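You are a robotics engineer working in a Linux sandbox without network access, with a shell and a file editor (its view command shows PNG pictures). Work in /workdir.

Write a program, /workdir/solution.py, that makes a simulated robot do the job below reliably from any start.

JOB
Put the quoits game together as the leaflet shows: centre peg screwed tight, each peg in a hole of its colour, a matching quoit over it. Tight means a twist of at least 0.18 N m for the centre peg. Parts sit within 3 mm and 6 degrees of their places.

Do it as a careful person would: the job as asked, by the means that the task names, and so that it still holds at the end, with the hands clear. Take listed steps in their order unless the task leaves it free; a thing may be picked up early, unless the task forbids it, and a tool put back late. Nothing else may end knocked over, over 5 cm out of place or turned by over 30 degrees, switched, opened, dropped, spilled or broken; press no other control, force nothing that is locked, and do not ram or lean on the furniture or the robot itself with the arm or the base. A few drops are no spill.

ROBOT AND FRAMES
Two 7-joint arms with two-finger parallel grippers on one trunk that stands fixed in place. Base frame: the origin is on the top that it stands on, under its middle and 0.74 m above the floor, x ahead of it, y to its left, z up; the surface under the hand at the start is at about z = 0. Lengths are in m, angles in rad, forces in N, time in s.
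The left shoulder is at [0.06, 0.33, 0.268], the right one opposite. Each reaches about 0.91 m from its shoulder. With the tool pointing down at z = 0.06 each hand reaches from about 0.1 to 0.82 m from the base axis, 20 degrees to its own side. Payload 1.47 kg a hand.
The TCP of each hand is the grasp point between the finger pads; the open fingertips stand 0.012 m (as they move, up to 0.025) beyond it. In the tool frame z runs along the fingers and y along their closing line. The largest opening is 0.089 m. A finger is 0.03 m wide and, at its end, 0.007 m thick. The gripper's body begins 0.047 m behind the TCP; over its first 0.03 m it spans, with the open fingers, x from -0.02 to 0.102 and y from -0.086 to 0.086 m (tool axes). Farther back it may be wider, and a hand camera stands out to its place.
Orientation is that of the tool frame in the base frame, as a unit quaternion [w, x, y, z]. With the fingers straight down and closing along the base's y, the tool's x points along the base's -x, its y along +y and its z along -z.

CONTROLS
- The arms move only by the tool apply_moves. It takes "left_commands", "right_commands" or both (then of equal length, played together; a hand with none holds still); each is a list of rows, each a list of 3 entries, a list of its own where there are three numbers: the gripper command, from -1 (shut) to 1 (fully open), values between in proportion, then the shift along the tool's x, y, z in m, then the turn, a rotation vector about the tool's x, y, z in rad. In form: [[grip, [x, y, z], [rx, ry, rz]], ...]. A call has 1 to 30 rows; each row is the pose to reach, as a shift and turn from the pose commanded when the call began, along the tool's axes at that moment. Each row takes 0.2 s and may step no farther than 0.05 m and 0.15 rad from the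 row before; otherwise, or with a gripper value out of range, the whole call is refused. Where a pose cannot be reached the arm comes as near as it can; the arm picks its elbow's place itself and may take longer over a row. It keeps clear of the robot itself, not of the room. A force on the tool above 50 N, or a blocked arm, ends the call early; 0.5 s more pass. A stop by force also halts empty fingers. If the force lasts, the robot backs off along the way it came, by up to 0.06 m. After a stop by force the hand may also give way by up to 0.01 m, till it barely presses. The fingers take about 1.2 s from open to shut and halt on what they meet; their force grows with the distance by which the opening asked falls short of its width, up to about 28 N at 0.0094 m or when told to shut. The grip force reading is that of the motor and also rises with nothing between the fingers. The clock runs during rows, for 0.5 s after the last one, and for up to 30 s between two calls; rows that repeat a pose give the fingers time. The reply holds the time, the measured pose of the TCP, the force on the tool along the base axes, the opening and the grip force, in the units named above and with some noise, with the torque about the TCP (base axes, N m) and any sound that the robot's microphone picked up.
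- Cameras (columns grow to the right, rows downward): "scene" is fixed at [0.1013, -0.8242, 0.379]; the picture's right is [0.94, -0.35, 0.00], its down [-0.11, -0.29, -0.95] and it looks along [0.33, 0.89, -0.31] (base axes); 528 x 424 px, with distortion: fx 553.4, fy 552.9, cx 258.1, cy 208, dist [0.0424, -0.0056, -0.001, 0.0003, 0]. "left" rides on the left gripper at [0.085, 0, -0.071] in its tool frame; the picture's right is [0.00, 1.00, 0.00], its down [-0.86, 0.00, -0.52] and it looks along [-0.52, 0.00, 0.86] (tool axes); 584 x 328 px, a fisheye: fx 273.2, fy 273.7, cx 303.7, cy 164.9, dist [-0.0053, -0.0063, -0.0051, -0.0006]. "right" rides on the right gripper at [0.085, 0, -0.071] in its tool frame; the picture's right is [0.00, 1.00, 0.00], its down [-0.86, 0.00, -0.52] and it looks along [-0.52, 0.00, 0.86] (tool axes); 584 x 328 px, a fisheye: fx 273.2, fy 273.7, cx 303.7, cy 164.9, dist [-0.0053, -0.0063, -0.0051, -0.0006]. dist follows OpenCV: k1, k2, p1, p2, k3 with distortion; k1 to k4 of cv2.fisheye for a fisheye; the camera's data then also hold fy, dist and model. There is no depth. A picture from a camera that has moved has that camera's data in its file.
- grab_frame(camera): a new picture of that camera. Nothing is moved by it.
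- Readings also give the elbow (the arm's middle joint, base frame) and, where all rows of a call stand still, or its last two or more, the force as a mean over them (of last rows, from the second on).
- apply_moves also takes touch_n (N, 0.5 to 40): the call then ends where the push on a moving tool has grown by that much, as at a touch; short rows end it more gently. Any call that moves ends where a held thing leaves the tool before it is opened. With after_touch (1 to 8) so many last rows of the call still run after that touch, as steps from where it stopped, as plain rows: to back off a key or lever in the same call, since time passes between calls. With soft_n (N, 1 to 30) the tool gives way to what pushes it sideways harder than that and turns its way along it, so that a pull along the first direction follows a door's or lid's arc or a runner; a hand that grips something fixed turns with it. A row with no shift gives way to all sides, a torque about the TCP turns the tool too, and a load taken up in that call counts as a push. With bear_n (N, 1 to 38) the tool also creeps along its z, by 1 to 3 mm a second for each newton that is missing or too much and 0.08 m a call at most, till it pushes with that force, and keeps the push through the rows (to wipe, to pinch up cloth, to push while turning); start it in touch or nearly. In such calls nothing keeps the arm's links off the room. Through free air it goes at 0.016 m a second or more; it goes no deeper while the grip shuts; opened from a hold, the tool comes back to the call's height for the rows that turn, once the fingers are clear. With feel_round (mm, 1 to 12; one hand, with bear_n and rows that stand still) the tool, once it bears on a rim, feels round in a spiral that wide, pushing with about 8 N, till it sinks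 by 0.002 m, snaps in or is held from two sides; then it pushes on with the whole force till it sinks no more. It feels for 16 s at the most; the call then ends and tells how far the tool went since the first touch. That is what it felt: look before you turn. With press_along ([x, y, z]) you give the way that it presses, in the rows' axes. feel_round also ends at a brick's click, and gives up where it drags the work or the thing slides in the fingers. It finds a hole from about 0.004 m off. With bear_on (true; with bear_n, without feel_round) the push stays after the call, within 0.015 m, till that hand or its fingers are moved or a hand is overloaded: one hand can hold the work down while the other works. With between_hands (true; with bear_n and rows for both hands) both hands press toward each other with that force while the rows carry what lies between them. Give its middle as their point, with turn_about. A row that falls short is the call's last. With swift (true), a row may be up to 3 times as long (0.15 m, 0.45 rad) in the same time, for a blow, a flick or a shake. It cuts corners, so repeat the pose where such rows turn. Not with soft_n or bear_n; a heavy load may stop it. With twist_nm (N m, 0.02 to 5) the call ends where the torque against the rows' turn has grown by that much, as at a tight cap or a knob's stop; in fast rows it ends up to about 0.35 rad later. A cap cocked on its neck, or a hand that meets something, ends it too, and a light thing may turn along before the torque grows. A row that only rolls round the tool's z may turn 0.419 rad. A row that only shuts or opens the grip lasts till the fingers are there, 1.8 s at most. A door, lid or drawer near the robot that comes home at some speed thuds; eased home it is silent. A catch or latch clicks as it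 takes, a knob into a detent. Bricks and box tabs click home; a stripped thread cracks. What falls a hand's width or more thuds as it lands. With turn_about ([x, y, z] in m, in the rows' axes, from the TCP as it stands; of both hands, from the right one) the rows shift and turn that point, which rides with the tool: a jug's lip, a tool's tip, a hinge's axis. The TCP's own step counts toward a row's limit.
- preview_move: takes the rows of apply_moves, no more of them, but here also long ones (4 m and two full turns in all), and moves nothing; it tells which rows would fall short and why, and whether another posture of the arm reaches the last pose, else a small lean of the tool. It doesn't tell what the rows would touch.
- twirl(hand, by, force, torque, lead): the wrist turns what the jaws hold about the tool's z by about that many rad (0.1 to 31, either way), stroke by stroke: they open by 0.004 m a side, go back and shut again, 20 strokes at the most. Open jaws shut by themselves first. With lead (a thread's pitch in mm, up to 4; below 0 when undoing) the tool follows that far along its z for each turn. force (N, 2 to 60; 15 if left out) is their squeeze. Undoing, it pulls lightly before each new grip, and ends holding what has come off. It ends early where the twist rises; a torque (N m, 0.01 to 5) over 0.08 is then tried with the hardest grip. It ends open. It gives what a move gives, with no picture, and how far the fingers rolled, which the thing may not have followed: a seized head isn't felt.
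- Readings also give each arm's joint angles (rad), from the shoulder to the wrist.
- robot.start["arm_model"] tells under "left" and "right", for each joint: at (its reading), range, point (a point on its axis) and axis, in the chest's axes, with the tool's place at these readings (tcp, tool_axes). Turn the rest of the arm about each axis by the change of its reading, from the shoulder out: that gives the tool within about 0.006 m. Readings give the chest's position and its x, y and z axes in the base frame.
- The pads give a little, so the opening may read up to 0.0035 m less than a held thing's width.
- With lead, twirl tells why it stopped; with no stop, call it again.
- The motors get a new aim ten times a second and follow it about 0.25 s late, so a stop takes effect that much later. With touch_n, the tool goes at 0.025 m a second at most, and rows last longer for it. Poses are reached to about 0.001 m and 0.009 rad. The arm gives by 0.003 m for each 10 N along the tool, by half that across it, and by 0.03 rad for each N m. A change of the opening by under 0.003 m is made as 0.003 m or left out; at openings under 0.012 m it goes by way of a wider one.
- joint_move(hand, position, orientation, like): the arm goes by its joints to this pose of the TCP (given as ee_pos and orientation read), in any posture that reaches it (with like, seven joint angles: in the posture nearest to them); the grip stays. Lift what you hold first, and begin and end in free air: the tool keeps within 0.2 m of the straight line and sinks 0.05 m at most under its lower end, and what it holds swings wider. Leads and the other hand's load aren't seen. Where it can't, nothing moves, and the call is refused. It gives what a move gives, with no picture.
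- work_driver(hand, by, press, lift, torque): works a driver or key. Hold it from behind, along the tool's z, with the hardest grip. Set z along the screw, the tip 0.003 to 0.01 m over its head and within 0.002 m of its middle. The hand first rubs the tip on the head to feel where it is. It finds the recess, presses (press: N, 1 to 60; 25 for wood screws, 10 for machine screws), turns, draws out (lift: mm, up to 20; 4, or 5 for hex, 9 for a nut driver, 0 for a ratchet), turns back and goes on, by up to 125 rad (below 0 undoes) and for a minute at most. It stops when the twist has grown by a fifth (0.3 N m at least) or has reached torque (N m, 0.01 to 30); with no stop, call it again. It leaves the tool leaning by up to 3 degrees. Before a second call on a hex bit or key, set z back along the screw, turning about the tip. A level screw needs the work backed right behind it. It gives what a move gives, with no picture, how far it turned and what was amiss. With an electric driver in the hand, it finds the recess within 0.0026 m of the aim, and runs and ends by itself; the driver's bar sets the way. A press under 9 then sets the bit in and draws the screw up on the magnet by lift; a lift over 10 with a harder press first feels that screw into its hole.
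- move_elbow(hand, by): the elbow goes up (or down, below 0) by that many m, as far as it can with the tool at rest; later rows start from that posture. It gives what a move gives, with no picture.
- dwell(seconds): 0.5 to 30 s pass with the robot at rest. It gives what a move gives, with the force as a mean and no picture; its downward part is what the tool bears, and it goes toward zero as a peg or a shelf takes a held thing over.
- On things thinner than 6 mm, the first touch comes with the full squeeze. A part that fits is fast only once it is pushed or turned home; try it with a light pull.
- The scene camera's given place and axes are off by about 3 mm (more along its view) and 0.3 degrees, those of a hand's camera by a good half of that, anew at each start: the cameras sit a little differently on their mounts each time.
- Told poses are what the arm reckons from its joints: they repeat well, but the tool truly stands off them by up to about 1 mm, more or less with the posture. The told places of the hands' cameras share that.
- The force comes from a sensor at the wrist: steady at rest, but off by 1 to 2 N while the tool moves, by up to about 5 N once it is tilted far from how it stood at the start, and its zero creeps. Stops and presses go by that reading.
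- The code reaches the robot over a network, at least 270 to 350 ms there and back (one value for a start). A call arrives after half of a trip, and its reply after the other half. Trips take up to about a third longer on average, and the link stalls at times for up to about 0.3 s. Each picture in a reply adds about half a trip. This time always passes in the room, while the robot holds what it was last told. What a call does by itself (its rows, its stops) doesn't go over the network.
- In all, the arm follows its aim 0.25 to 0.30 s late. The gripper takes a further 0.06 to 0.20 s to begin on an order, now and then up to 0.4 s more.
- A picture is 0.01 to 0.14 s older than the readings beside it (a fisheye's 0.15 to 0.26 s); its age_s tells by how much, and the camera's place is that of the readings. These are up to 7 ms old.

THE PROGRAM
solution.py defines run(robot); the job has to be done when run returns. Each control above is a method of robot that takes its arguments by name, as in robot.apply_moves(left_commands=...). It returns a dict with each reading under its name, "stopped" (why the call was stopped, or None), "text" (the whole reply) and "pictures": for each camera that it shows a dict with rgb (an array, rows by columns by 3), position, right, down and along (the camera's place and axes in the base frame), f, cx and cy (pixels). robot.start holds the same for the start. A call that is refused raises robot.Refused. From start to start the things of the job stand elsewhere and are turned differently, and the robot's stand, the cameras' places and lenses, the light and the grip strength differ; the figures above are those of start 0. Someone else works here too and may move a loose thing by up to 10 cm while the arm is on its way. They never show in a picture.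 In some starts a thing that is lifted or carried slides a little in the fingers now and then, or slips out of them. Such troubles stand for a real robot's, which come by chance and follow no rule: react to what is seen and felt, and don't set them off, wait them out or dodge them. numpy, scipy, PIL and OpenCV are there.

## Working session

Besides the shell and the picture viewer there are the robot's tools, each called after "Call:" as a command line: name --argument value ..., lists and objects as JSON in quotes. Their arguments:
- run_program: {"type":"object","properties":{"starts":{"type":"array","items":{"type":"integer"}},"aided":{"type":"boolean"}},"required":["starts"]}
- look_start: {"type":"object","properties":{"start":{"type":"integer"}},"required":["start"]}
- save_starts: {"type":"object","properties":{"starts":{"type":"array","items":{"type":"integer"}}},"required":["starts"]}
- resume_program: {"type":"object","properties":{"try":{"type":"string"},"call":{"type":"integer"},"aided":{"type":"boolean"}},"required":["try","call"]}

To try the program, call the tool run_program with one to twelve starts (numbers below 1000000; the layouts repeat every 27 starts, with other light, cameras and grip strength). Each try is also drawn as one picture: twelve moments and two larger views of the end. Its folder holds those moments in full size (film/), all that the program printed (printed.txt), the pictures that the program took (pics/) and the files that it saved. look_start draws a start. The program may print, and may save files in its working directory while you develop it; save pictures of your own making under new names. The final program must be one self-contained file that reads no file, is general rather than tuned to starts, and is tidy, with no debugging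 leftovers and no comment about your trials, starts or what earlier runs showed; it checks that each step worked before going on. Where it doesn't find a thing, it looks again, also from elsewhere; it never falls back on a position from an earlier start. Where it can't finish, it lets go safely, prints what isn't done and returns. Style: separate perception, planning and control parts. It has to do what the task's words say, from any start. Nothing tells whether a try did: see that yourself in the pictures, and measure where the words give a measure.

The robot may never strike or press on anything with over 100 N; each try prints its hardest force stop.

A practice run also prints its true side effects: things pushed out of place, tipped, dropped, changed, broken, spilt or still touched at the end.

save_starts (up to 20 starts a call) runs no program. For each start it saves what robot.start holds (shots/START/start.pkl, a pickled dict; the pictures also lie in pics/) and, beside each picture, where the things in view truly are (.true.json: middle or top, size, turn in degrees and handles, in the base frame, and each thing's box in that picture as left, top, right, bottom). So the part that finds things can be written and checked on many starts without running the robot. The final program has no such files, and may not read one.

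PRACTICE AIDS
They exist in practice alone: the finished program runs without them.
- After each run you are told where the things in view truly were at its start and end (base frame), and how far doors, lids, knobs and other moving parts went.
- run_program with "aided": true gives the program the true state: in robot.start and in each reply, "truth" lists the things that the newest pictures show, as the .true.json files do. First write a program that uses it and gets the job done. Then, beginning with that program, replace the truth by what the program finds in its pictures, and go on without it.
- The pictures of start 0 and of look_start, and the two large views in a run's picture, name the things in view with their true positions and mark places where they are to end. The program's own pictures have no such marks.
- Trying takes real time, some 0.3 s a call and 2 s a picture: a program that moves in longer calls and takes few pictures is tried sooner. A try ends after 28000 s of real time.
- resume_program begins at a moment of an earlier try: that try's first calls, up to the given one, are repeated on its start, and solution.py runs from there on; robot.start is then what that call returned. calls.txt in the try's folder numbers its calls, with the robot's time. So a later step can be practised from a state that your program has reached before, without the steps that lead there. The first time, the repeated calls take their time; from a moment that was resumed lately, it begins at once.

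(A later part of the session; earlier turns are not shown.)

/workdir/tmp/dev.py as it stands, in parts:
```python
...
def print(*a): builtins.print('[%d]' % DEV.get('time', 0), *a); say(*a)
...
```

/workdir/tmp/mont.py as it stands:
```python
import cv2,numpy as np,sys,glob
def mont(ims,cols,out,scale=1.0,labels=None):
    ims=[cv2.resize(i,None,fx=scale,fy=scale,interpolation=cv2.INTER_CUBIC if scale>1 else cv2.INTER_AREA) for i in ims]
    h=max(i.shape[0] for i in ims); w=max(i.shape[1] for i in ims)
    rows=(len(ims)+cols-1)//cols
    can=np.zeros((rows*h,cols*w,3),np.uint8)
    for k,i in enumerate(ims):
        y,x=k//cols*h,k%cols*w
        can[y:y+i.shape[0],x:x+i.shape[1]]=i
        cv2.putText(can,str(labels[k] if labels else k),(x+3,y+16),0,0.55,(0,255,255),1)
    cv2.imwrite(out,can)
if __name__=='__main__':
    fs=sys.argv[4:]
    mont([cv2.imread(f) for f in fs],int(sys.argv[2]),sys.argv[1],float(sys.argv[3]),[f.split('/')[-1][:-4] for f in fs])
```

```bash
cd /workdir; cat runs/016_start40/printed.txt; sed -n '1,75p' runs/016_start40/diag.txt | cut -c1-200
```

```text
[55] Trouble: the left arm was stopped (left hand): the held thing left the tool; the commanded pose is now the measured one
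[55] Trouble: the lower bar slipped out of the fingers
[810] Trouble: the left arm was stopped (left hand): the held thing left the tool; the commanded pose is now the measured one
[810] Trouble: the blue quoit slipped out of the fingers
[810] Trouble: not found: blue quoit
[810] Trouble: not found: blue quoit
[810] Trouble: not found: blue quoit
[810] Trouble: not found: blue quoit
[810] Trouble: not found: blue quoit
[810] CAPPED
[   8 p8 c9]   stock 9 missing []
[   8 p8 c9] survey: missing [] mounts {'left': ([-0.0, 1.4, 0.9], [-2.2, -0.0, 0.1]), 'right': ([0.6, -0.4, -0.8], [-0.6, -0.4, -0.4])} 
      lb[0.304 0.252] ub[0.093 0.483] cp[0.092 0.081]L rp[0.335 0.491] rp[0.322 0.441] bp[0.347 0.544] bp[0.307 0.394] rq[ 0.374 -0.092] rq[ 0.169 -0.06 ] bq[0.265 0.112] bq[ 0.275 -0.262] h[0.325 0.4
[   8 p8 c9] site [0.45  0.625] 165.0
[   8 p8 c9] TAKE lower bar left cost 1.6 at [0.304 0.252 0.01 ] tilt 22 q [ 0.3 -0.4 -0.   2.7  0.1  1.2  0.1]
[  42 p9 c16]   track bq[0.5,-0.5,0.0] lb[-1.3,-1.0,-0.0]y-0.3
[  53 p9 c20]   took True 0.0452 27.5
[  53 p9 c20]  BRING [[0.45, 0.625]]
[  55 p9 c21]    STOP joint_move stopped (left hand): the held thing left the tool; the commanded pose is now the measured one
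[  55 p9 c21] Trouble: the left arm was stopped (left hand): the held thing left the tool; the commanded pose is now the measured one
[  55 p9 c21] Trouble: the lower bar slipped out of the fingers
[  55 p9 c21]  LOOK AT [0.31 0.25 0.  ]
[  64 p9 c24]    JM off [-0.35 -0.    0.34 -0.    0.02  0.   -0.01] [-0.35 -0.02 -0.07  1.15  0.09  1.29  0.03]
[  68 p10 c27]   stock 1 missing []
[  68 p10 c27] TAKE lower bar left cost 2.0 at [0.3   0.249 0.01 ] tilt 22 q [ 0.3 -0.5 -0.   2.7  0.1  1.2  0.3]
[  86 p11 c35]   track bq[1.1,-0.5,0.0] lb[-0.9,-1.3,0.0]y-0.3
[  97 p11 c39]   took True 0.0448 27.4
[  97 p11 c39]  BRING [[0.45, 0.625]]
[ 102 p12 c42]   in hand 0.93 d [-0.5, 1.9, 0.2] rot [-0.0, -4.1, 0.1] origin moved [-1.5, 2.0, 3.9] [2.2,0.7,1.3]y0.0t4/4.2
[ 102 p12 c42]   track 
[ 104 p12 c43]   q [-0.2  0.2 -0.5  2.2  0.6  0.7  1.8]
[ 111 p12 c45]    touch True [0.3, 0.5, 1.9] F [-0.2, -0.2, -1.4]
[ 111 p12 c45]   let go at [450.3, 625.5, -0.0] F [-0.2, -0.2, -1.4]
[ 115 p13 c48]   track lb[1.3,0.9,0.0]y0.0
[ 115 p13 c48] TAKE upper bar left cost 4.4 at [0.093 0.483 0.01 ] tilt 22 q [-0.8 -0.6  0.   2.8 -0.2  1.2 -0.5]
[ 123 p14 c52]   track ub[-0.4,-0.8,-0.0]y-0.0
[ 134 p14 c56]   took True 0.0448 27.3
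[ 134 p14 c56]  BRING [[0.448, 0.625]]
[ 139 p15 c59]   in hand 0.46 d [-5.2, 1.7, 2.1] rot [0.2, 2.8, 0.1] origin moved [-2.5, 1.4, 4.7] [0.1,-5.4,-0.3]y-0.3t3/2.9
[ 139 p15 c59]   track 
[ 139 p15 c59]   seat True [0.4,-1.2,-0.0]y0.3 [447.4, 622.8]
[ 144 p15 c60]   q [-0.8  0.7 -0.   1.3  0.2  1.5  0.4]
[ 148 p16 c62]   in hand 0.45 d [-1.9, -0.2, 0.9] rot [-0.1, 0.2, -0.0] origin moved [-1.7, -0.2, 1.1] [-1.0,-7.1,-0.0]y-0.6
[ 148 p16 c62]   seat True [-0.3,-4.4,-0.0]y0.5 [446.7, 619.6]
[ 156 p16 c66]    touch True [0.6, -0.4, 21.9] F [0.8, -1.0, -2.7]
[ 156 p17 c67]   in hand 0.44 d [-2.9, -0.4, 1.4] rot [0.1, -0.7, 0.4] origin moved [-3.6, -0.9, 0.6] [-2.5,-10.7,1.0]y-0.9t1/0.8
[ 156 p17 c67]   seat True [-0.9,-6.5,0.0]y0.5 [446.1, 617.5]
[ 156 p17 c67]    miss aim [0.0, 0.0] at [-0.6, -1.4]
[ 161 p17 c69]    touch True [0.2, -0.1, 22.8] F [0.4, -1.0, -2.0]
[ 161 p18 c70]   in hand 0.45 d [2.1, 0.1, -0.9] rot [-0.3, 0.5, -0.4] origin moved [2.6, 0.9, -0.4] [-1.7,-10.2,-0.5]y-0.0
[ 161 p18 c70]   seat True [-0.3,-5.3,0.0]y0.4 [446.7, 618.7]
[ 161 p18 c70]    miss aim [0.0, 0.0] at [0.7, -0.8]
[ 169 p18 c74]    touch True [0.5, -0.2, 21.5] F [1.2, -1.0, -3.2]
[ 169 p19 c75]   in hand 0.42 d [-0.5, -0.1, 0.2] rot [0.4, -0.6, 0.3] origin moved [-1.2, -0.8, -0.4] [-2.4,-10.0,0.7]y-0.9t0/0.7
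[ 169 p19 c75]   seat True [-0.9,-5.4,0.0]y0.5 [446.1, 618.6]
[ 169 p19 c75]    miss aim [0.0, 0.0] at [0.3, 0.3]
[ 176 p19 c78]    touch True [0.2, 0.1, 22.6] F [0.7, -0.8, -2.9]
[ 176 p20 c79]   in hand 0.39 d [0.7, -0.0, -0.3] rot [-0.1, -0.2, -0.0] origin moved [0.5, 0.1, -0.6] [-1.9,-10.2,0.5]y-0.4t1/0.9
[ 176 p20 c79]   seat True [-0.5,-5.4,0.0]y0.4 [446.5, 618.6]
[ 176 p20 c79]    miss aim [-0.2, -0.2] at [-0.7, -1.6]
[ 182 p21 c81]   in hand 0.41 d [3.3, -0.1, -1.5] rot [-0.4, -0.6, -0.8] origin moved [2.7, 1.2, -2.1] [-0.1,-7.7,0.8]y0.5
[ 190 p22 c84]   in hand 0.45 d [-3.4, 0.5, 1.5] rot [0.2, 1.2, 0.5] origin moved [-2.2, -0.2, 2.7] [-1.5,-11.1,-1.2]y-0.1t1/1.2
[ 190 p22 c84]   seat True [-0.2,-4.4,-0.0]y0.4 [446.8, 619.6]
[ 196 p22 c86]    touch True [0.3, 0.3, 21.3] F [0.7, -0.9, -1.7]
[ 196 p23 c87]   in hand 0.41 d [1.3, -0.3, -0.6] rot [-0.1, -0.7, -0.3] origin moved [0.6, 0.2, -1.4] [-0.2,-8.7,0.8]y0.7t0/0.7
[ 196 p23 c87]   seat True [-0.4,-4.8,0.0]y0.5 [446.6, 619.2]
[ 196 p23 c87]    miss aim [-0.2, -0.2] at [1.1, 3.1]
[ 201 p23 c89]    touch True [0.2, -0.1, 22.7] F [0.6, -1.0, -1.4]
[ 201 p24 c90]   in hand 0.40 d [-1.1, 0.1, 0.5] rot [-0.1, -0.3, -0.0] origin moved [-1.4, 0.2, 0.2] [-0.9,-11.0,0.6]y0.7
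[ 201 p24 c90]   seat True [-0.4,-5.6,0.0]y0.4 [446.6, 618.4]
[ 201 p24 c90]    miss aim [-0.2, -0.2] at [-0.3, -1.1]
[ 207 p24 c92]    touch True [-0.1, 0.4, 22.0] F [0.9, -0.9, -1.7]
[ 207 p25 c93]   in hand 0.47 d [-1.6, 0.2, 0.7] rot [0.2, 0.2, 0.4] origin moved [-1.4, -0.5, 0.9] [-1.7,-11.8,-0.3]y-0.3
[ 207 p25 c93]   seat True [-0.2,-4.9,0.0]y0.5 [446.8, 619.1]
[ 207 p25 c93]    miss aim [-0.2, 0.0] at [-1.5, -1.9]
[ 214 p25 c96]    touch True [-0.2, -0.2, 22.1] F [1.1, -1.3, -2.5]
[ 214 p26 c97]   in hand 0.38 d [3.5, -0.6, -1.6] rot [-0.7, -0.6, -0.5] origin moved [2.8, 0.7, -2.3] [-0.2,-8.9,0.9]y0.2t0/1.1
[ 214 p26 c97]   seat True [-0.5,-5.0,-0.0]y0.5 [446.5, 619.0]
[ 214 p26 c97]    miss aim [-0.2, 0.0] at [-0.2, -0.4]
[ 220 p27 c99]   in hand 0.40 d [0.7, -0.2, -0.3] rot [-0.4, -0.4, -0.4] origin moved [0.2, 0.6, -0.8] [-0.9,-12.0,0.0]y0.0
[ 228 p28 c102]   in hand 0.46 d [-0.2, -0.2, 0.1] rot [0.2, 0.0, 0.1] origin moved [-0.2, -0.5, 0.1] [-2.7,-12.6,0.1]y-0.7
[ 228 p28 c102]   seat True [-0.4,-4.8,0.0]y0.5 [446.6, 619.2]
[ 235 p28 c105]    touch True [0.4, -0.2, 22.2] F [0.7, -1.2, -3.1]
[ 235 p29 c106]   in hand 0.38 d [4.6, -0.5, -2.1] rot [-1.1, 0.1, -0.0] origin moved [4.6, 0.8, -2.0] [-0.6,-8.3,-0.0]y0.2t0/0.9
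[ 235 p29 c106]   seat True [-0.2,-4.6,0.0]y0.5 [446.8, 619.4]
```

```bash
cd /workdir; tail -22 runs/016_start40/diag.txt | cut -c1-220
```

```text
[ 780 p84 c377]   seat True [-0.4,1.1,0.0]y0.7 [362.2, 682.5]
[ 780 p84 c377]   seated red quoit 0.77 off [0.4, 2.1] lean 0.0 [0.5,0.6,0.0]
[ 780 p84 c377] TAKE blue quoit left cost 2.8 at [ 0.276 -0.266  0.01 ] tilt 50 q [ 0.7  0.8  0.4  1.3  0.5  1.4 -2.1]
[ 794 p85 c383]   track rq[1.2,1.6,0.0] bq[2.0,0.9,0.0]
[ 806 p85 c387]   took True 0.0124 27.8
[ 806 p85 c387]  BRING [[0.418, 0.539], [0.504, 0.737]]
[ 810 p85 c389]    STOP joint_move stopped (left hand): the held thing left the tool; the commanded pose is now the measured one
[ 810 p85 c389]    SOUND {'heard': 'thud, thud'}
[ 810 p85 c389] Trouble: the left arm was stopped (left hand): the held thing left the tool; the commanded pose is now the measured one
[ 810 p85 c389] Trouble: the blue quoit slipped out of the fingers
[ 810 p85 c389]  LOOK AT [0.57 0.16 0.  ]
[ 810 p85 c389] Trouble: not found: blue quoit
[ 810 p85 c389]  LOOK AT [0.57 0.16 0.  ]
[ 810 p85 c389] Trouble: not found: blue quoit
[ 810 p85 c389]  LOOK AT [0.57 0.16 0.  ]
[ 810 p85 c389] Trouble: not found: blue quoit
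[ 810 p85 c389]  LOOK AT [0.57 0.16 0.  ]
[ 810 p85 c389] Trouble: not found: blue quoit
[ 810 p85 c389]  LOOK AT [0.57 0.16 0.  ]
[ 810 p85 c389] Trouble: not found: blue quoit
[ 810 p85 c389] CAPPED
[ 810 p85 c389] END
```

```bash
cd /workdir/tmp; python3 lg.py 016_start40 14,15,16,17 2 760; sed -n '75,135p' ../runs/016_start40/diag.txt | grep -v "seat True" | cut -c1-160
```

```text
[ 235 p29 c106]    miss aim [-0.4, 0.4] at [-0.2, -0.5]
[ 240 p29 c108]    touch True [-0.0, -0.1, 21.8] F [0.4, -0.6, -1.2]
[ 240 p30 c109]   in hand 0.50 d [2.4, -0.1, -1.1] rot [-0.3, -0.3, -0.5] origin moved [2.1, 0.7, -1.4] [-1.2,-9.5,0.3]y-0.2
[ 240 p30 c109]    miss aim [-0.4, 0.4] at [1.1, 3.5]
[ 246 p30 c111]    touch True [0.1, 0.2, 22.1] F [0.4, -0.8, -3.2]
[ 246 p31 c112]   in hand 0.47 d [-1.5, -0.2, 0.7] rot [0.1, 0.6, 0.1] origin moved [-0.9, -0.4, 1.3] [-1.4,-11.1,-0.8]y0.2t0/0.6
[ 246 p31 c112]    miss aim [-0.4, 0.4] at [-0.8, -0.7]
[ 251 p31 c114]    touch True [0.3, -0.2, 21.3] F [0.8, -1.3, -2.9]
[ 251 p32 c115]   in hand 0.46 d [0.1, 0.1, -0.0] rot [0.1, -0.2, 0.1] origin moved [-0.1, -0.1, -0.2] [-1.6,-9.6,0.0]y-0.4
[ 251 p32 c115]    miss aim [-0.4, 0.4] at [0.2, 2.3]
[ 258 p33 c117]   in hand 0.43 d [0.9, 0.4, -0.4] rot [0.0, 0.0, -0.0] origin moved [0.9, 0.4, -0.4] [-1.0,-9.1,0.2]y-0.4
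[ 266 p34 c120]   in hand 0.42 d [-3.4, -0.7, 1.6] rot [-0.0, -0.3, 0.2] origin moved [-3.7, -0.9, 1.3] [-2.1,-12.5,-0.4]y-0.6
[ 271 p34 c122]    touch True [-0.0, 0.1, 22.5] F [0.9, -1.0, -2.5]
[ 271 p35 c123]   in hand 0.39 d [5.6, -0.8, -2.6] rot [-1.3, -0.1, 0.1] origin moved [5.5, 0.5, -2.7] [-0.6,-8.1,0.4]y-0.2t0/1.3
[ 271 p35 c123]    miss aim [-0.4, 0.4] at [-1.1, -1.0]
[ 276 p35 c125]    touch True [-0.1, -0.1, 22.1] F [0.8, -1.0, -2.6]
[ 276 p36 c126]   in hand 0.37 d [5.7, -1.0, -2.6] rot [-1.8, -0.4, 0.2] origin moved [5.3, 0.8, -3.0] [-1.1,-8.1,0.6]y-0.1t0/1.8
[ 276 p36 c126]    miss aim [-0.4, 0.4] at [-0.8, 0.2]
[ 282 p36 c128]    touch True [-0.7, -0.5, 21.8] F [0.9, -0.7, -2.8]
[ 282 p37 c129]   in hand 0.48 d [3.4, 0.4, -1.5] rot [-0.1, 0.4, -0.2] origin moved [3.8, 0.8, -1.1] [-1.2,-10.0,-0.7]y-0.4
[ 282 p37 c129]    miss aim [-0.2, 0.6] at [1.2, 4.5]
[ 287 p37 c131]    touch True [0.5, 0.6, 21.2] F [0.6, -1.0, -1.4]
[ 287 p38 c132]   in hand 0.48 d [0.8, -0.1, -0.4] rot [-0.0, -0.1, -0.1] origin moved [0.7, 0.0, -0.4] [-0.4,-7.7,-0.1]y-0.4t1/0.3
[ 287 p38 c132]    miss aim [-0.2, 0.6] at [1.0, 3.2]
[ 294 p39 c134]   in hand 0.49 d [0.3, 0.1, -0.2] rot [0.1, -0.0, 0.0] origin moved [0.3, -0.0, -0.2] [-0.7,-7.3,0.1]y-0.4
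[ 302 p40 c137]   in hand 0.47 d [-2.0, 0.2, 0.9] rot [-0.1, -0.0, 0.0] origin moved [-2.0, 0.2, 0.9] [-1.0,-9.6,0.1]y-0.4
[ 308 p40 c140]    touch True [0.5, -0.3, 22.1] F [0.9, -1.2, -1.2]
[ 308 p41 c141]   in hand 0.40 d [5.4, -0.6, -2.5] rot [0.4, -1.8, -1.1] origin moved [3.6, 0.3, -4.4] [1.0,-4.4,2.5]y0.5t1/2.5
[ 308 p41 c141]    miss aim [-0.2, 0.6] at [2.0, 6.0]
[ 320 p41 c145]    touch True [-0.2, -0.1, 1.8] F [1.1, -0.5, -0.4]
[ 322 p41 c146]    press True [-0.5, 0.5, 1.6]
[ 322 p41 c146]   let go at [446.3, 618.8, 1.6] F [0.9, -0.9, -1.4]
[ 326 p42 c149]   seated upper bar 0.99 off [0.1, -0.2] lean 0.0 [0.2,-1.2,0.0]y0.3
[ 326 p42 c149] SHIFT centre peg
[ 326 p42 c149] TAKE centre peg left cost 1.6 at [0.092 0.081 0.014] tilt 45 q [ 0.8 -0.3 -0.   2.8  0.7  1.3 -2.5]
[ 335 p43 c154]   track rq[2.5,0.4,0.0] cp[1.8,1.5,0.3]t92/91.3
[ 335 p43 c154]   took False 0.0464 0.1
[ 335 p43 c154] SHIFT centre peg
[ 335 p43 c154] TAKE centre peg left cost 3.8 at [0.089 0.081 0.014] tilt 35 q [ 1.1 -0.5 -0.   2.9  0.6  1.1 -2.3]
[ 341 p44 c157]   track rq[2.1,0.1,0.0] cp[1.7,1.2,0.3]t92/91.3
[ 352 p44 c161]   took True 0.0248 28.1
[ 352 p44 c161]  BRING [[0.375, 0.192]]
[ 352 p44 c161]    REFUSED joint_move it found no way there; nothing moved
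[ 352 p44 c161]    REFUSED joint_move it found no way there; nothing moved
[ 361 p45 c165]   in hand 0.76 d [0.2, 1.2, 0.1] rot [0.0, 9.7, 0.0] origin moved [-3.5, 1.2, 11.8] [1.6,2.2,0.3]t89/81.4
[ 361 p45 c165]   track h[0.9,0.5,0.0]y-0.6
[ 364 p45 c166]   q [ 0.8 -0.2 -0.4  2.6 -0.5  1.1  2.4]
[ 371 p45 c168]    touch True [-0.3, -0.0, 4.7] F [-1.6, 1.1, 1.7]
[ 371 p45 c168]   let go at [374.7, 191.5, 15.6] F [-1.6, 1.1, 1.7]
```

View /workdir/tmp/a.jpg

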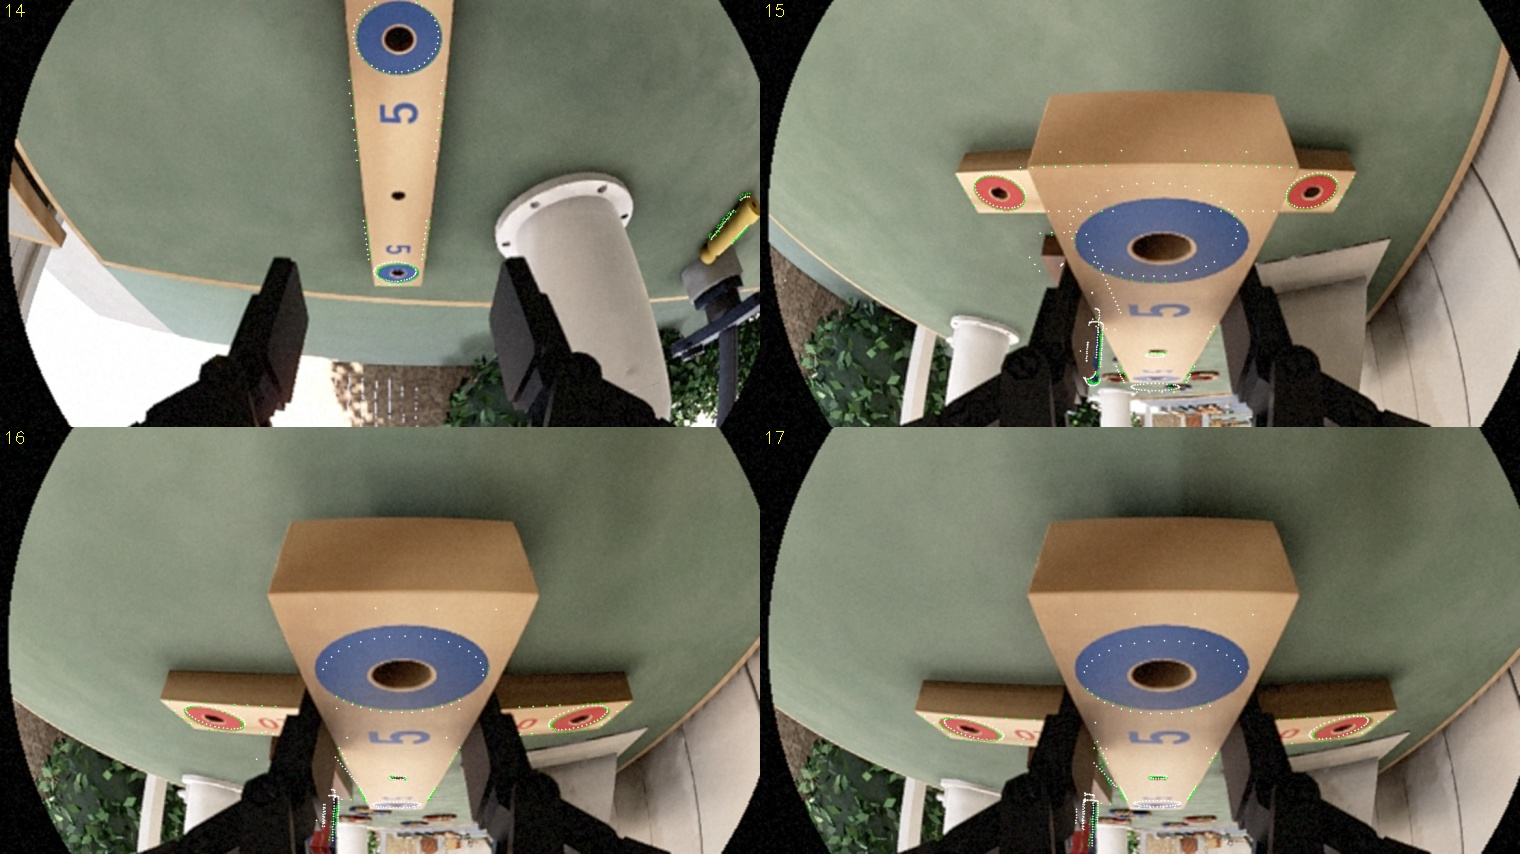

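```bash
cd /workdir; sed -n '1,40p' runs/016_start28/diag.txt | cut -c1-200; grep -h "in hand" runs/016*/diag.txt | awk '{for(i=1;i<=NF;i++) if($i=="hand") print $(i+1), $(i+2)}' | awk '{k=$2; b=int($1*10); c[k" "b]++} END{for(x in c) print x, c[x]}' | sort
```

```text
[   8 p8 c9]   stock 9 missing []
[   8 p8 c9] survey: missing [] mounts {'left': ([0.5, 0.9, 0.4], [-1.2, 1.5, 0.6]), 'right': ([1.5, 1.8, -0.3], [-3.7, 1.0, -0.1])} 
      lb[0.422 0.463] ub[0.166 0.289] cp[0.303 0.272]L rp[0.269 0.565] rp[0.284 0.518] bp[0.262 0.599] bp[0.287 0.451] rq[0.346 0.12 ] rq[ 0.195 -0.173] bq[ 0.412 -0.154] bq[ 0.269 -0.006] h[0.27  0.5
[   8 p8 c9] site [0.475 0.575] 60.0
[   8 p8 c9] TAKE lower bar left cost 0.7 at [0.422 0.463 0.01 ] tilt 0 q [-0.4 -0.  -0.   2.4 -0.   0.8 -2.4]
[  35 p9 c14]   track h[2.7,-0.7,0.0]y1.7 lb[0.6,1.5,0.0]y0.1
[  47 p9 c18]   took True 0.0448 24.8
[  47 p9 c18]  BRING [[0.475, 0.575]]
[  54 p10 c22]   in hand 0.88 d [-0.6, 0.4, 0.0] rot [0.1, 0.0, -0.0] origin moved [-0.5, 0.3, -0.0] [0.1,-1.5,0.3]y0.0
[  54 p10 c22]   track h[1.2,-0.6,0.0]y0.8
[  56 p10 c23]   q [-0.5  0.1  0.   2.3  0.   0.8  0.6]
[  64 p10 c25]    touch True [-0.1, 0.7, 0.3] F [-0.3, 0.3, -2.0]
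[  64 p10 c25]   let go at [474.9, 575.7, -0.0] F [-0.3, 0.3, -2.0]
[  68 p11 c28]   track h[0.5,-0.7,0.0]y0.4 lb[-0.5,-1.3,0.0]y-0.0
[  68 p11 c28] TAKE upper bar left cost 4.5 at [0.166 0.289 0.01 ] tilt 22 q [ 1.  -0.7  0.   2.9 -0.2  1.3 -0.4]
[  76 p12 c33]   track cp[0.3,0.4,0.3]t92/91.3 ub[0.1,0.6,0.0]y0.2
[  88 p12 c37]   took True 0.0451 24.7
[  88 p12 c37]  BRING [[0.475, 0.577]]
[  97 p13 c42]   in hand 0.46 d [-15.5, 0.1, -2.2] rot [1.4, 17.2, -0.6] origin moved [2.9, -0.8, 11.8] [-12.7,7.1,21.6]y0.5t28/17.3
[  97 p13 c42]   track lb[-0.2,-0.1,0.0]y0.1
[  97 p13 c42]   seat True [-0.2,-0.1,0.0]y0.1 [475.8, 577.9]
[  97 p13 c42] Trouble: the upper bar cannot be brought to its place
[ 103 p13 c43] PUT BACK
[ 103 p13 c43] Trouble: there is no free spot for the upper bar
[ 103 p13 c43] PUT BACK
[ 103 p13 c43] Trouble: there is no free spot for the upper bar
[ 103 p13 c43] PUT BACK
[ 103 p13 c43] Trouble: there is no free spot for the upper bar
[ 103 p13 c43] PUT BACK
[ 103 p13 c43] Trouble: there is no free spot for the upper bar
[ 103 p13 c43] PUT BACK
[ 103 p13 c43] Trouble: there is no free spot for the upper bar
[ 103 p13 c43] PUT BACK
[ 103 p13 c43] Trouble: there is no free spot for the upper bar
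[ 103 p13 c43] CAPPED
[ 103 p13 c43] END
d 10 2
d 3 5
d 4 24
d 5 2
d 6 13
d 7 25
d 8 50
d 9 28
moved 3 16
moved 4 51
moved 5 57
moved 6 35
moved 7 10
```

```bash
cd /workdir; ls runs/016_start40/film; python3 - <<'E'
from PIL import Image
im=Image.open('runs/016_start40/film.png'); print(im.size)
E
grep -h "slipped\|SOUND\|left the tool" runs/016*/diag.txt runs/014*/diag.txt 2>/dev/null| cut -c1-140
```

```text
00_0s.png
01_41s.png
02_79s.png
03_109s.png
04_139s.png
05_196s.png
06_246s.png
07_350s.png
08_437s.png
09_545s.png
10_751s.png
11_810s.png
(1280, 1000)
[ 720 p72 c357]    STOP apply_moves stopped in row 4 (left hand): the held thing left the tool; the commanded pose is now the measured one
[ 720 p72 c357] Trouble: the left arm was stopped in row 4 (left hand): the held thing left the tool; the commanded pose is now the measured
[ 720 p72 c357] Trouble: the red quoit slipped out of the fingers
[ 740 p74 c367]    STOP apply_moves stopped in row 4 (left hand): the held thing left the tool; the commanded pose is now the measured one
[ 740 p74 c367] Trouble: the left arm was stopped in row 4 (left hand): the held thing left the tool; the commanded pose is now the measured
[ 740 p74 c367] Trouble: the red quoit slipped out of the fingers
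[ 786 p70 c376]    SOUND {'heard': 'thud'}
[ 935 p82 c445]    STOP apply_moves stopped in row 6 (left hand): the held thing left the tool; the commanded pose is now the measured one
[ 935 p82 c445]    SOUND {'heard': 'thud'}
[ 935 p82 c445] Trouble: the blue quoit slipped out of the fingers
[ 574 p56 c287]    STOP apply_moves stopped in row 6 (left hand): the held thing left the tool; the commanded pose is now the measured one
[ 574 p56 c287]    SOUND {'heard': 'thud'}
[ 574 p56 c287] Trouble: the left arm was stopped in row 6 (left hand): the held thing left the tool; the commanded pose is now the measured
[ 574 p56 c287] Trouble: the blue quoit slipped out of the fingers
[  55 p9 c21]    STOP joint_move stopped (left hand): the held thing left the tool; the commanded pose is now the measured one
[  55 p9 c21] Trouble: the left arm was stopped (left hand): the held thing left the tool; the commanded pose is now the measured one
[  55 p9 c21] Trouble: the lower bar slipped out of the fingers
[ 810 p85 c389]    STOP joint_move stopped (left hand): the held thing left the tool; the commanded pose is now the measured one
[ 810 p85 c389]    SOUND {'heard': 'thud, thud'}
[ 810 p85 c389] Trouble: the left arm was stopped (left hand): the held thing left the tool; the commanded pose is now the measured one
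[ 810 p85 c389] Trouble: the blue quoit slipped out of the fingers
```

View /workdir/runs/016_start40/film.png

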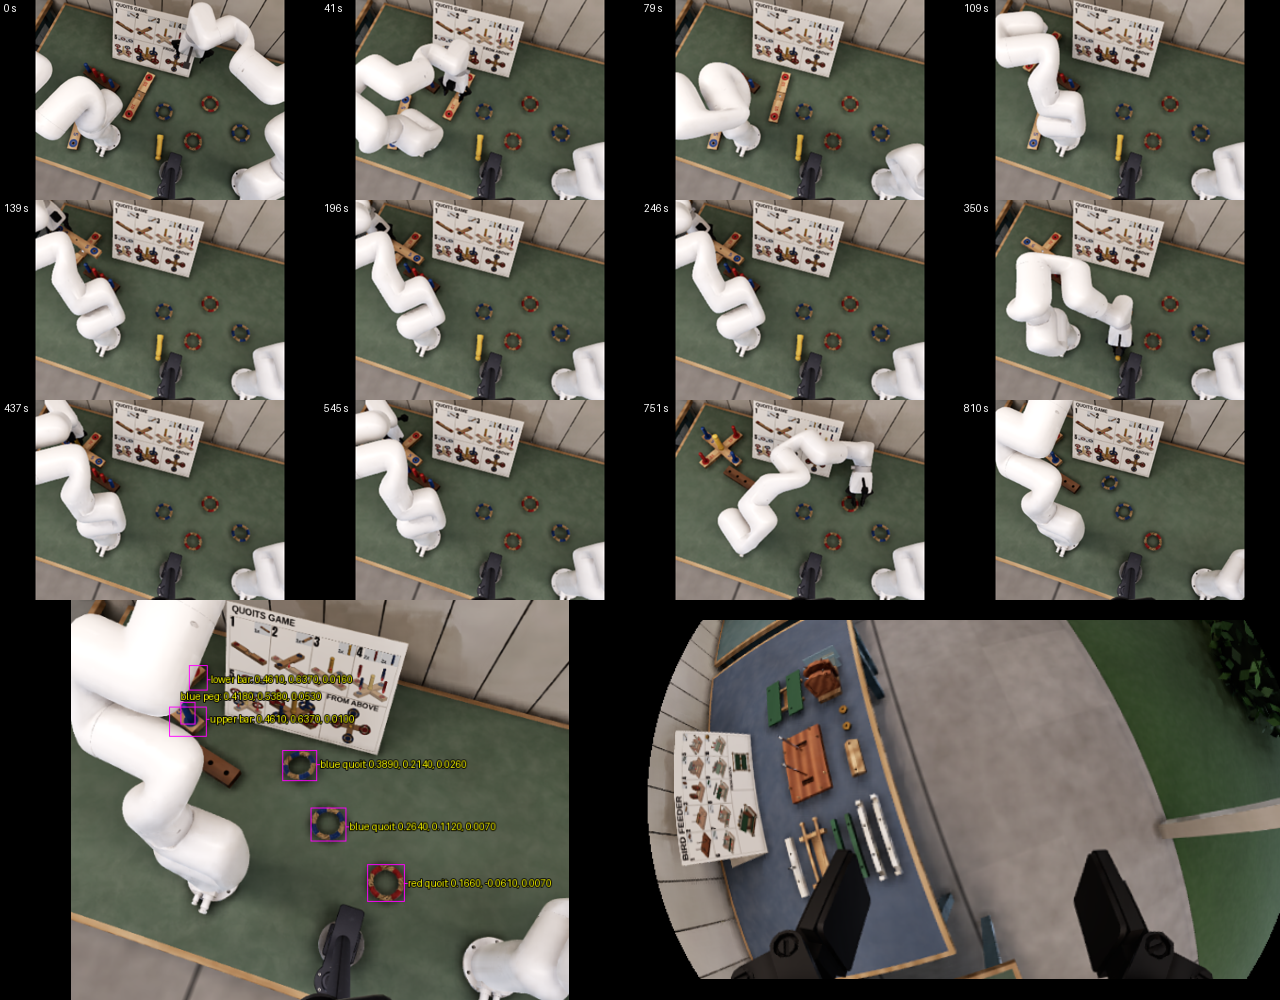

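```bash
cd /workdir; grep -n "" runs/016_start35/diag.txt | sed -n '/TAKE red quoit/,$p' | grep -v "track\|LOOK\|BRING\|  q \[\|took\|seated .* peg\|seated .* bar" | cut -d: -f2- | cut -c1-130 | awk 'NR<=110'
```

```text
[ 554 p62 c283] TAKE red quoit right cost 2.8 at [ 0.584 -0.531  0.01 ] tilt 50 q [ 0.2  0.8 -0.4  1.3 -0.4  1.6  2.3]
[ 585 p64 c297]   in hand 0.51 moved [-0.3, 0.6, 0.0] [-2.0,0.6,-1.0]t1/0.1
[ 585 p64 c297]   seat True [0.5,1.6,0.0]y-0.2 [362.2, 106.8]
[ 593 p65 c300]   in hand 0.49 moved [-0.1, 0.1, 0.0] [-1.5,0.7,-0.9]t1/0.4
[ 593 p65 c300]   seat True [0.1,2.4,0.0]y-0.2 [361.5, 107.3]
[ 598 p65 c302]    touch True [0.2, 0.1, 0.1] F [-1.3, -0.4, 2.1]
[ 598 p66 c303]   in hand 0.56 moved [-0.3, 0.5, 0.0] [-1.6,1.0,-1.0]t1/0.1
[ 598 p66 c303]   seat True [-0.5,2.2,0.0]y-0.2 [361.0, 107.2]
[ 598 p66 c303]   let go at [361.4, 108.0, 20.0] F [-1.3, -0.4, 2.1]
[ 602 p67 c306]   seat True [0.1,2.5,0.0]y-0.3 [361.9, 107.7]
[ 602 p67 c306]   seated red quoit 0.63 off [1.1, 1.8] lean 0.0 [0.0,1.5,0.0]
[ 602 p67 c306] TAKE red quoit left cost 3.1 at [ 0.343 -0.254  0.01 ] tilt 50 q [ 0.6  0.8  0.4  1.4  0.7  1.1 -1.9]
[ 631 p69 c320]   in hand 0.46 moved [1.4, -0.4, 0.0] [0.7,-1.3,-0.6]t2/0.2
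[ 631 p69 c320]   seat True [1.0,-3.9,0.0]y-0.8 [256.3, -86.6]
[ 638 p70 c323]   in hand 0.61 moved [-0.1, 0.0, 0.0] [0.7,-0.4,-1.7]t1/0.3
[ 638 p70 c323]   seat True [1.9,-0.4,0.0]y-0.1 [258.5, -83.4]
[ 645 p70 c327]    touch True [-0.7, -0.8, -0.3] F [-1.7, -2.0, 0.4]
[ 645 p71 c328]   in hand 0.62 moved [0.1, -0.0, 0.0] [0.9,-1.3,-1.0]t2/0.3
[ 645 p71 c328]   seat True [2.2,-0.2,-0.0]y-0.2 [258.7, -83.1]
[ 649 p71 c330]    touch True [0.5, -0.1, 0.0] F [-1.8, -1.4, 0.9]
[ 649 p72 c331]   in hand 0.61 moved [-0.2, 0.0, 0.0] [0.1,-1.1,-1.0]t1/0.4
[ 649 p72 c331]   seat True [1.9,-0.4,0.0]y-0.1 [258.5, -83.4]
[ 649 p72 c331]   let go at [259.0, -83.1, 20.0] F [-1.8, -1.4, 0.9]
[ 654 p73 c334]   seat True [2.3,-1.3,0.0]y-0.8 [257.6, -84.0]
[ 654 p73 c334]   seated red quoit 0.74 off [2.2, 0.3] lean 0.0 [0.8,-1.7,0.0]
[ 654 p73 c334] TAKE blue quoit left cost 3.2 at [ 0.394 -0.391  0.01 ] tilt 50 q [ 0.8  0.9  0.3  1.2  0.8  0.8 -1.6]
[ 679 p75 c345]   in hand 0.61 moved [-1.0, -1.8, 0.0] [0.5,-1.2,2.1]t3/0.2
[ 679 p75 c345]   seat True [5.3,-3.9,0.0]y0.5 [410.1, -42.8]
[ 685 p76 c348]   in hand 0.40 moved [0.0, 0.0, 0.0] [0.5,-1.7,0.9]t3/0.2
[ 685 p76 c348]   seat True [-0.2,-1.1,0.0]y-0.1 [403.7, -40.8]
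[ 690 p76 c351]    touch True [0.5, -0.1, 3.0] F [-0.1, -0.7, -0.2]
[ 690 p77 c352]   in hand 0.44 moved [0.0, 0.1, 0.0] [-0.3,-1.3,-2.0]t5/0.3
[ 690 p77 c352]   seat True [0.0,-1.2,0.0]y-0.2 [403.8, -41.1]
[ 690 p77 c352]   let go at [403.7, -40.3, 20.0] F [-0.1, -0.7, -0.2]
[ 695 p78 c355]   seat True [-1.3,-0.8,0.0]y0.1 [403.1, -40.3]
[ 695 p78 c355]   seated blue quoit 0.83 off [-0.2, -0.6] lean 0.0 [-1.1,-1.9,0.0]
[ 695 p78 c355] VERIFY 11
[ 708 p79 c361]   seat True [0.7,1.1,0.0]y-0.6 [309.7, 12.1]
[ 708 p79 c361]   seat True [0.7,1.1,0.0]y-0.6 [309.7, 12.1]
[ 708 p79 c361]   seat True [0.7,1.1,0.0]y-0.6 [309.7, 12.1]
[ 708 p79 c361]   seat True [0.8,1.1,0.0]y-0.6 [363.1, 106.0]
[ 708 p79 c361]   seat True [0.4,0.1,-0.0]y-0.3 [404.5, -40.1]
[ 708 p79 c361]   seat True [-0.2,0.6,0.0]y-0.3 [213.7, 62.8]
[ 708 p79 c361]   seat True [-0.2,0.6,-0.0]y-0.3 [213.7, 62.9]
[ 708 p79 c361]   seated blue quoit 0.70 off [0.6, 0.6] lean 0.0 [-0.7,0.5,-0.0]
[ 712 p80 c363]   seat True [-0.3,2.5,0.0]y-0.3 [308.7, 13.5]
[ 712 p80 c363]   seat True [-0.9,1.7,0.0]y-0.3 [255.2, -81.5]
[ 712 p80 c363]   seat True [-1.1,2.7,0.0]y-0.4 [212.9, 65.0]
[ 712 p80 c363]   seat True [0.4,2.1,0.0]y-0.4 [404.4, -38.3]
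[ 712 p80 c363]   seated blue quoit 0.66 off [-1.8, 0.2] lean 0.0 [-1.3,1.0,0.0]
[ 718 p81 c366]   seat True [-0.9,1.6,0.0]y-0.3 [360.9, 106.8]
[ 718 p81 c366]   seated red quoit 0.68 off [1.4, 1.4] lean 0.0 [-0.7,0.2,0.0]
[ 728 p82 c370]   seat True [0.7,-0.2,0.0]y-0.1 [257.2, -83.6]
[ 728 p82 c370]   seated red quoit 0.69 off [1.9, 1.6] lean 0.0 [0.1,0.0,0.0]
[ 728 p82 c370] Trouble: the red quoit does not sit right
[ 728 p82 c370] TAKE red quoit left cost 5.2 at [ 0.259 -0.082  0.03 ] tilt 50 q [ 1.5  0.8 -0.4  1.3 -0.2  1.8  2.5]
[ 753 p84 c382]   in hand 0.45 moved [-0.4, -1.6, 0.0] [0.2,0.2,-1.1]t2/0.1
[ 753 p84 c382]   seat True [0.9,-0.9,0.0]y0.4 [258.3, -84.8]
[ 760 p85 c385]   in hand 0.52 moved [-0.2, -0.8, 0.0] [0.0,-1.3,-0.8]t1/0.6
[ 760 p85 c385]   seat True [0.2,-1.7,0.0]y-0.4 [256.4, -84.5]
[ 764 p85 c387]    touch True [0.2, 0.4, -0.1] F [-0.3, -0.2, -0.2]
[ 764 p86 c388]   in hand 0.34 moved [0.2, 0.8, 0.0] [-0.2,-0.4,-1.0]t2/0.2
[ 764 p86 c388]   seat True [0.3,-1.6,0.0]y-0.5 [256.3, -84.2]
[ 771 p86 c392]    touch True [0.6, -0.2, -0.1] F [-0.3, -0.2, -0.4]
[ 771 p87 c393]   in hand 0.36 moved [-0.6, -2.2, 0.0] [-0.6,-2.7,-1.0]t2/0.2
[ 771 p87 c393]   seat True [0.3,-1.9,-0.0]y-0.8 [255.9, -84.3]
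[ 776 p87 c396]    touch True [0.2, -0.1, 0.0] F [-0.1, -0.2, -0.6]
[ 776 p88 c397]   in hand 0.40 moved [1.0, 4.0, 0.0] [1.1,1.6,-1.0]t1/0.3
[ 776 p88 c397]   seat True [0.1,-1.6,0.0]y-0.5 [256.1, -84.3]
[ 776 p88 c397]   let go at [257.1, -80.4, 20.0] F [-0.1, -0.2, -0.6]
[ 780 p89 c400]   seat True [-0.6,-1.9,0.0]y-0.2 [255.7, -85.2]
[ 780 p89 c400]   seated red quoit 0.65 off [0.4, 2.6] lean 0.0 [0.0,-0.6,0.0]
[ 780 p89 c400] VERIFY 11
[ 786 p90 c403]   seat True [-0.0,-1.9,0.0]y0.3 [309.0, 9.1]
[ 786 p90 c403]   seat True [-0.0,-2.0,0.0]y0.3 [309.0, 9.0]
[ 786 p90 c403]   seat True [-0.1,-2.0,0.0]y0.3 [308.9, 9.0]
[ 786 p90 c403]   seat True [-0.2,-2.2,0.0]y0.3 [256.9, -85.9]
[ 786 p90 c403]   seat True [0.4,-1.4,0.0]y0.0 [404.8, -41.1]
[ 786 p90 c403]   seat True [-0.2,-0.8,-0.0]y-0.1 [213.5, 61.0]
[ 786 p90 c403]   seat True [-0.1,-0.7,0.0]y-0.1 [213.6, 61.2]
[ 786 p90 c403]   seated blue quoit 0.62 off [0.6, 0.2] lean 0.0 [-0.8,-1.6,0.0]
[ 790 p91 c405]   seat True [-1.1,0.7,0.0]y-0.1 [307.9, 11.7]
[ 790 p91 c405]   seat True [-0.2,2.0,0.0]y-0.0 [361.3, 107.4]
[ 790 p91 c405]   seat True [-0.8,0.8,0.0]y-0.2 [213.0, 62.7]
[ 790 p91 c405]   seat True [0.2,0.2,0.0]y-0.3 [404.3, -39.9]
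[ 790 p91 c405]   seated blue quoit 0.71 off [-1.7, -0.1] lean 0.0 [-1.4,-1.0,0.0]
[ 794 p92 c407]   seat True [-0.7,-0.9,0.0]y-0.2 [308.3, 10.1]
[ 794 p92 c407]   seat True [-0.6,-0.6,0.0]y-0.2 [361.1, 104.7]
[ 794 p92 c407]   seated red quoit 0.66 off [2.1, 1.7] lean 0.0 [0.2,-1.7,0.0]
[ 794 p92 c407] Trouble: the red quoit does not sit right
[ 794 p92 c407] TAKE red quoit right cost 5.1 at [0.363 0.106 0.03 ] tilt 50 q [ 1.3  0.7  0.   1.4 -0.8  1.5  2.3]
[ 806 p92 c411]    JM off [-0.49 -0.    0.47  0.    0.02  0.   -0.01] [-0.24 -0.03 -0.18  1.17  0.4   1.74  0.97]
[ 826 p94 c421]   in hand 0.57 moved [-0.6, 0.6, 0.0] [-1.6,1.9,-1.0]t2/0.2
[ 826 p94 c421]   seat True [-1.2,2.1,0.0]y-0.3 [360.7, 107.3]
[ 833 p95 c424]   in hand 0.55 moved [0.1, -0.1, 0.0] [-0.7,1.5,-1.2]t2/0.2
[ 833 p95 c424]   seat True [-1.5,1.6,0.0]y-0.2 [360.0, 106.5]
[ 838 p95 c426]    touch True [0.6, 0.6, -0.0] F [-1.3, -0.1, 1.4]
[ 838 p96 c427]   in hand 0.44 moved [-0.3, 0.3, 0.0] [-0.6,1.3,-1.0]t2/0.2
[ 838 p96 c427]   seat True [-1.7,1.2,0.0]y-0.4 [360.1, 105.9]
[ 844 p96 c431]    touch True [-0.2, 0.3, -0.4] F [-1.4, -0.3, 1.3]
[ 844 p97 c432]   in hand 0.56 moved [-0.1, 0.1, 0.0] [-1.2,1.4,-1.0]t3/0.3
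[ 844 p97 c432]   seat True [-2.2,2.0,0.0]y-0.6 [359.9, 105.6]
[ 844 p97 c432]   let go at [359.8, 106.4, 20.0] F [-1.4, -0.3, 1.3]
[ 849 p98 c435]   seat True [-1.3,2.5,-0.0]y-0.5 [360.9, 106.5]
[ 849 p98 c435]   seated red quoit 0.68 off [0.4, 1.0] lean 0.0 [0.3,1.4,-0.0]
[ 849 p98 c435] VERIFY 11
[ 852 p99 c437]   seat True [-1.3,0.0,0.0]y-0.5 [307.7, 10.0]
[ 852 p99 c437]   seat True [-1.3,0.0,0.0]y-0.5 [307.7, 10.0]
[ 852 p99 c437]   seat True [-1.3,0.0,0.0]y-0.5 [307.7, 10.0]
[ 852 p99 c437]   seat True [-1.4,-0.2,0.0]y-0.5 [254.4, -84.1]
```

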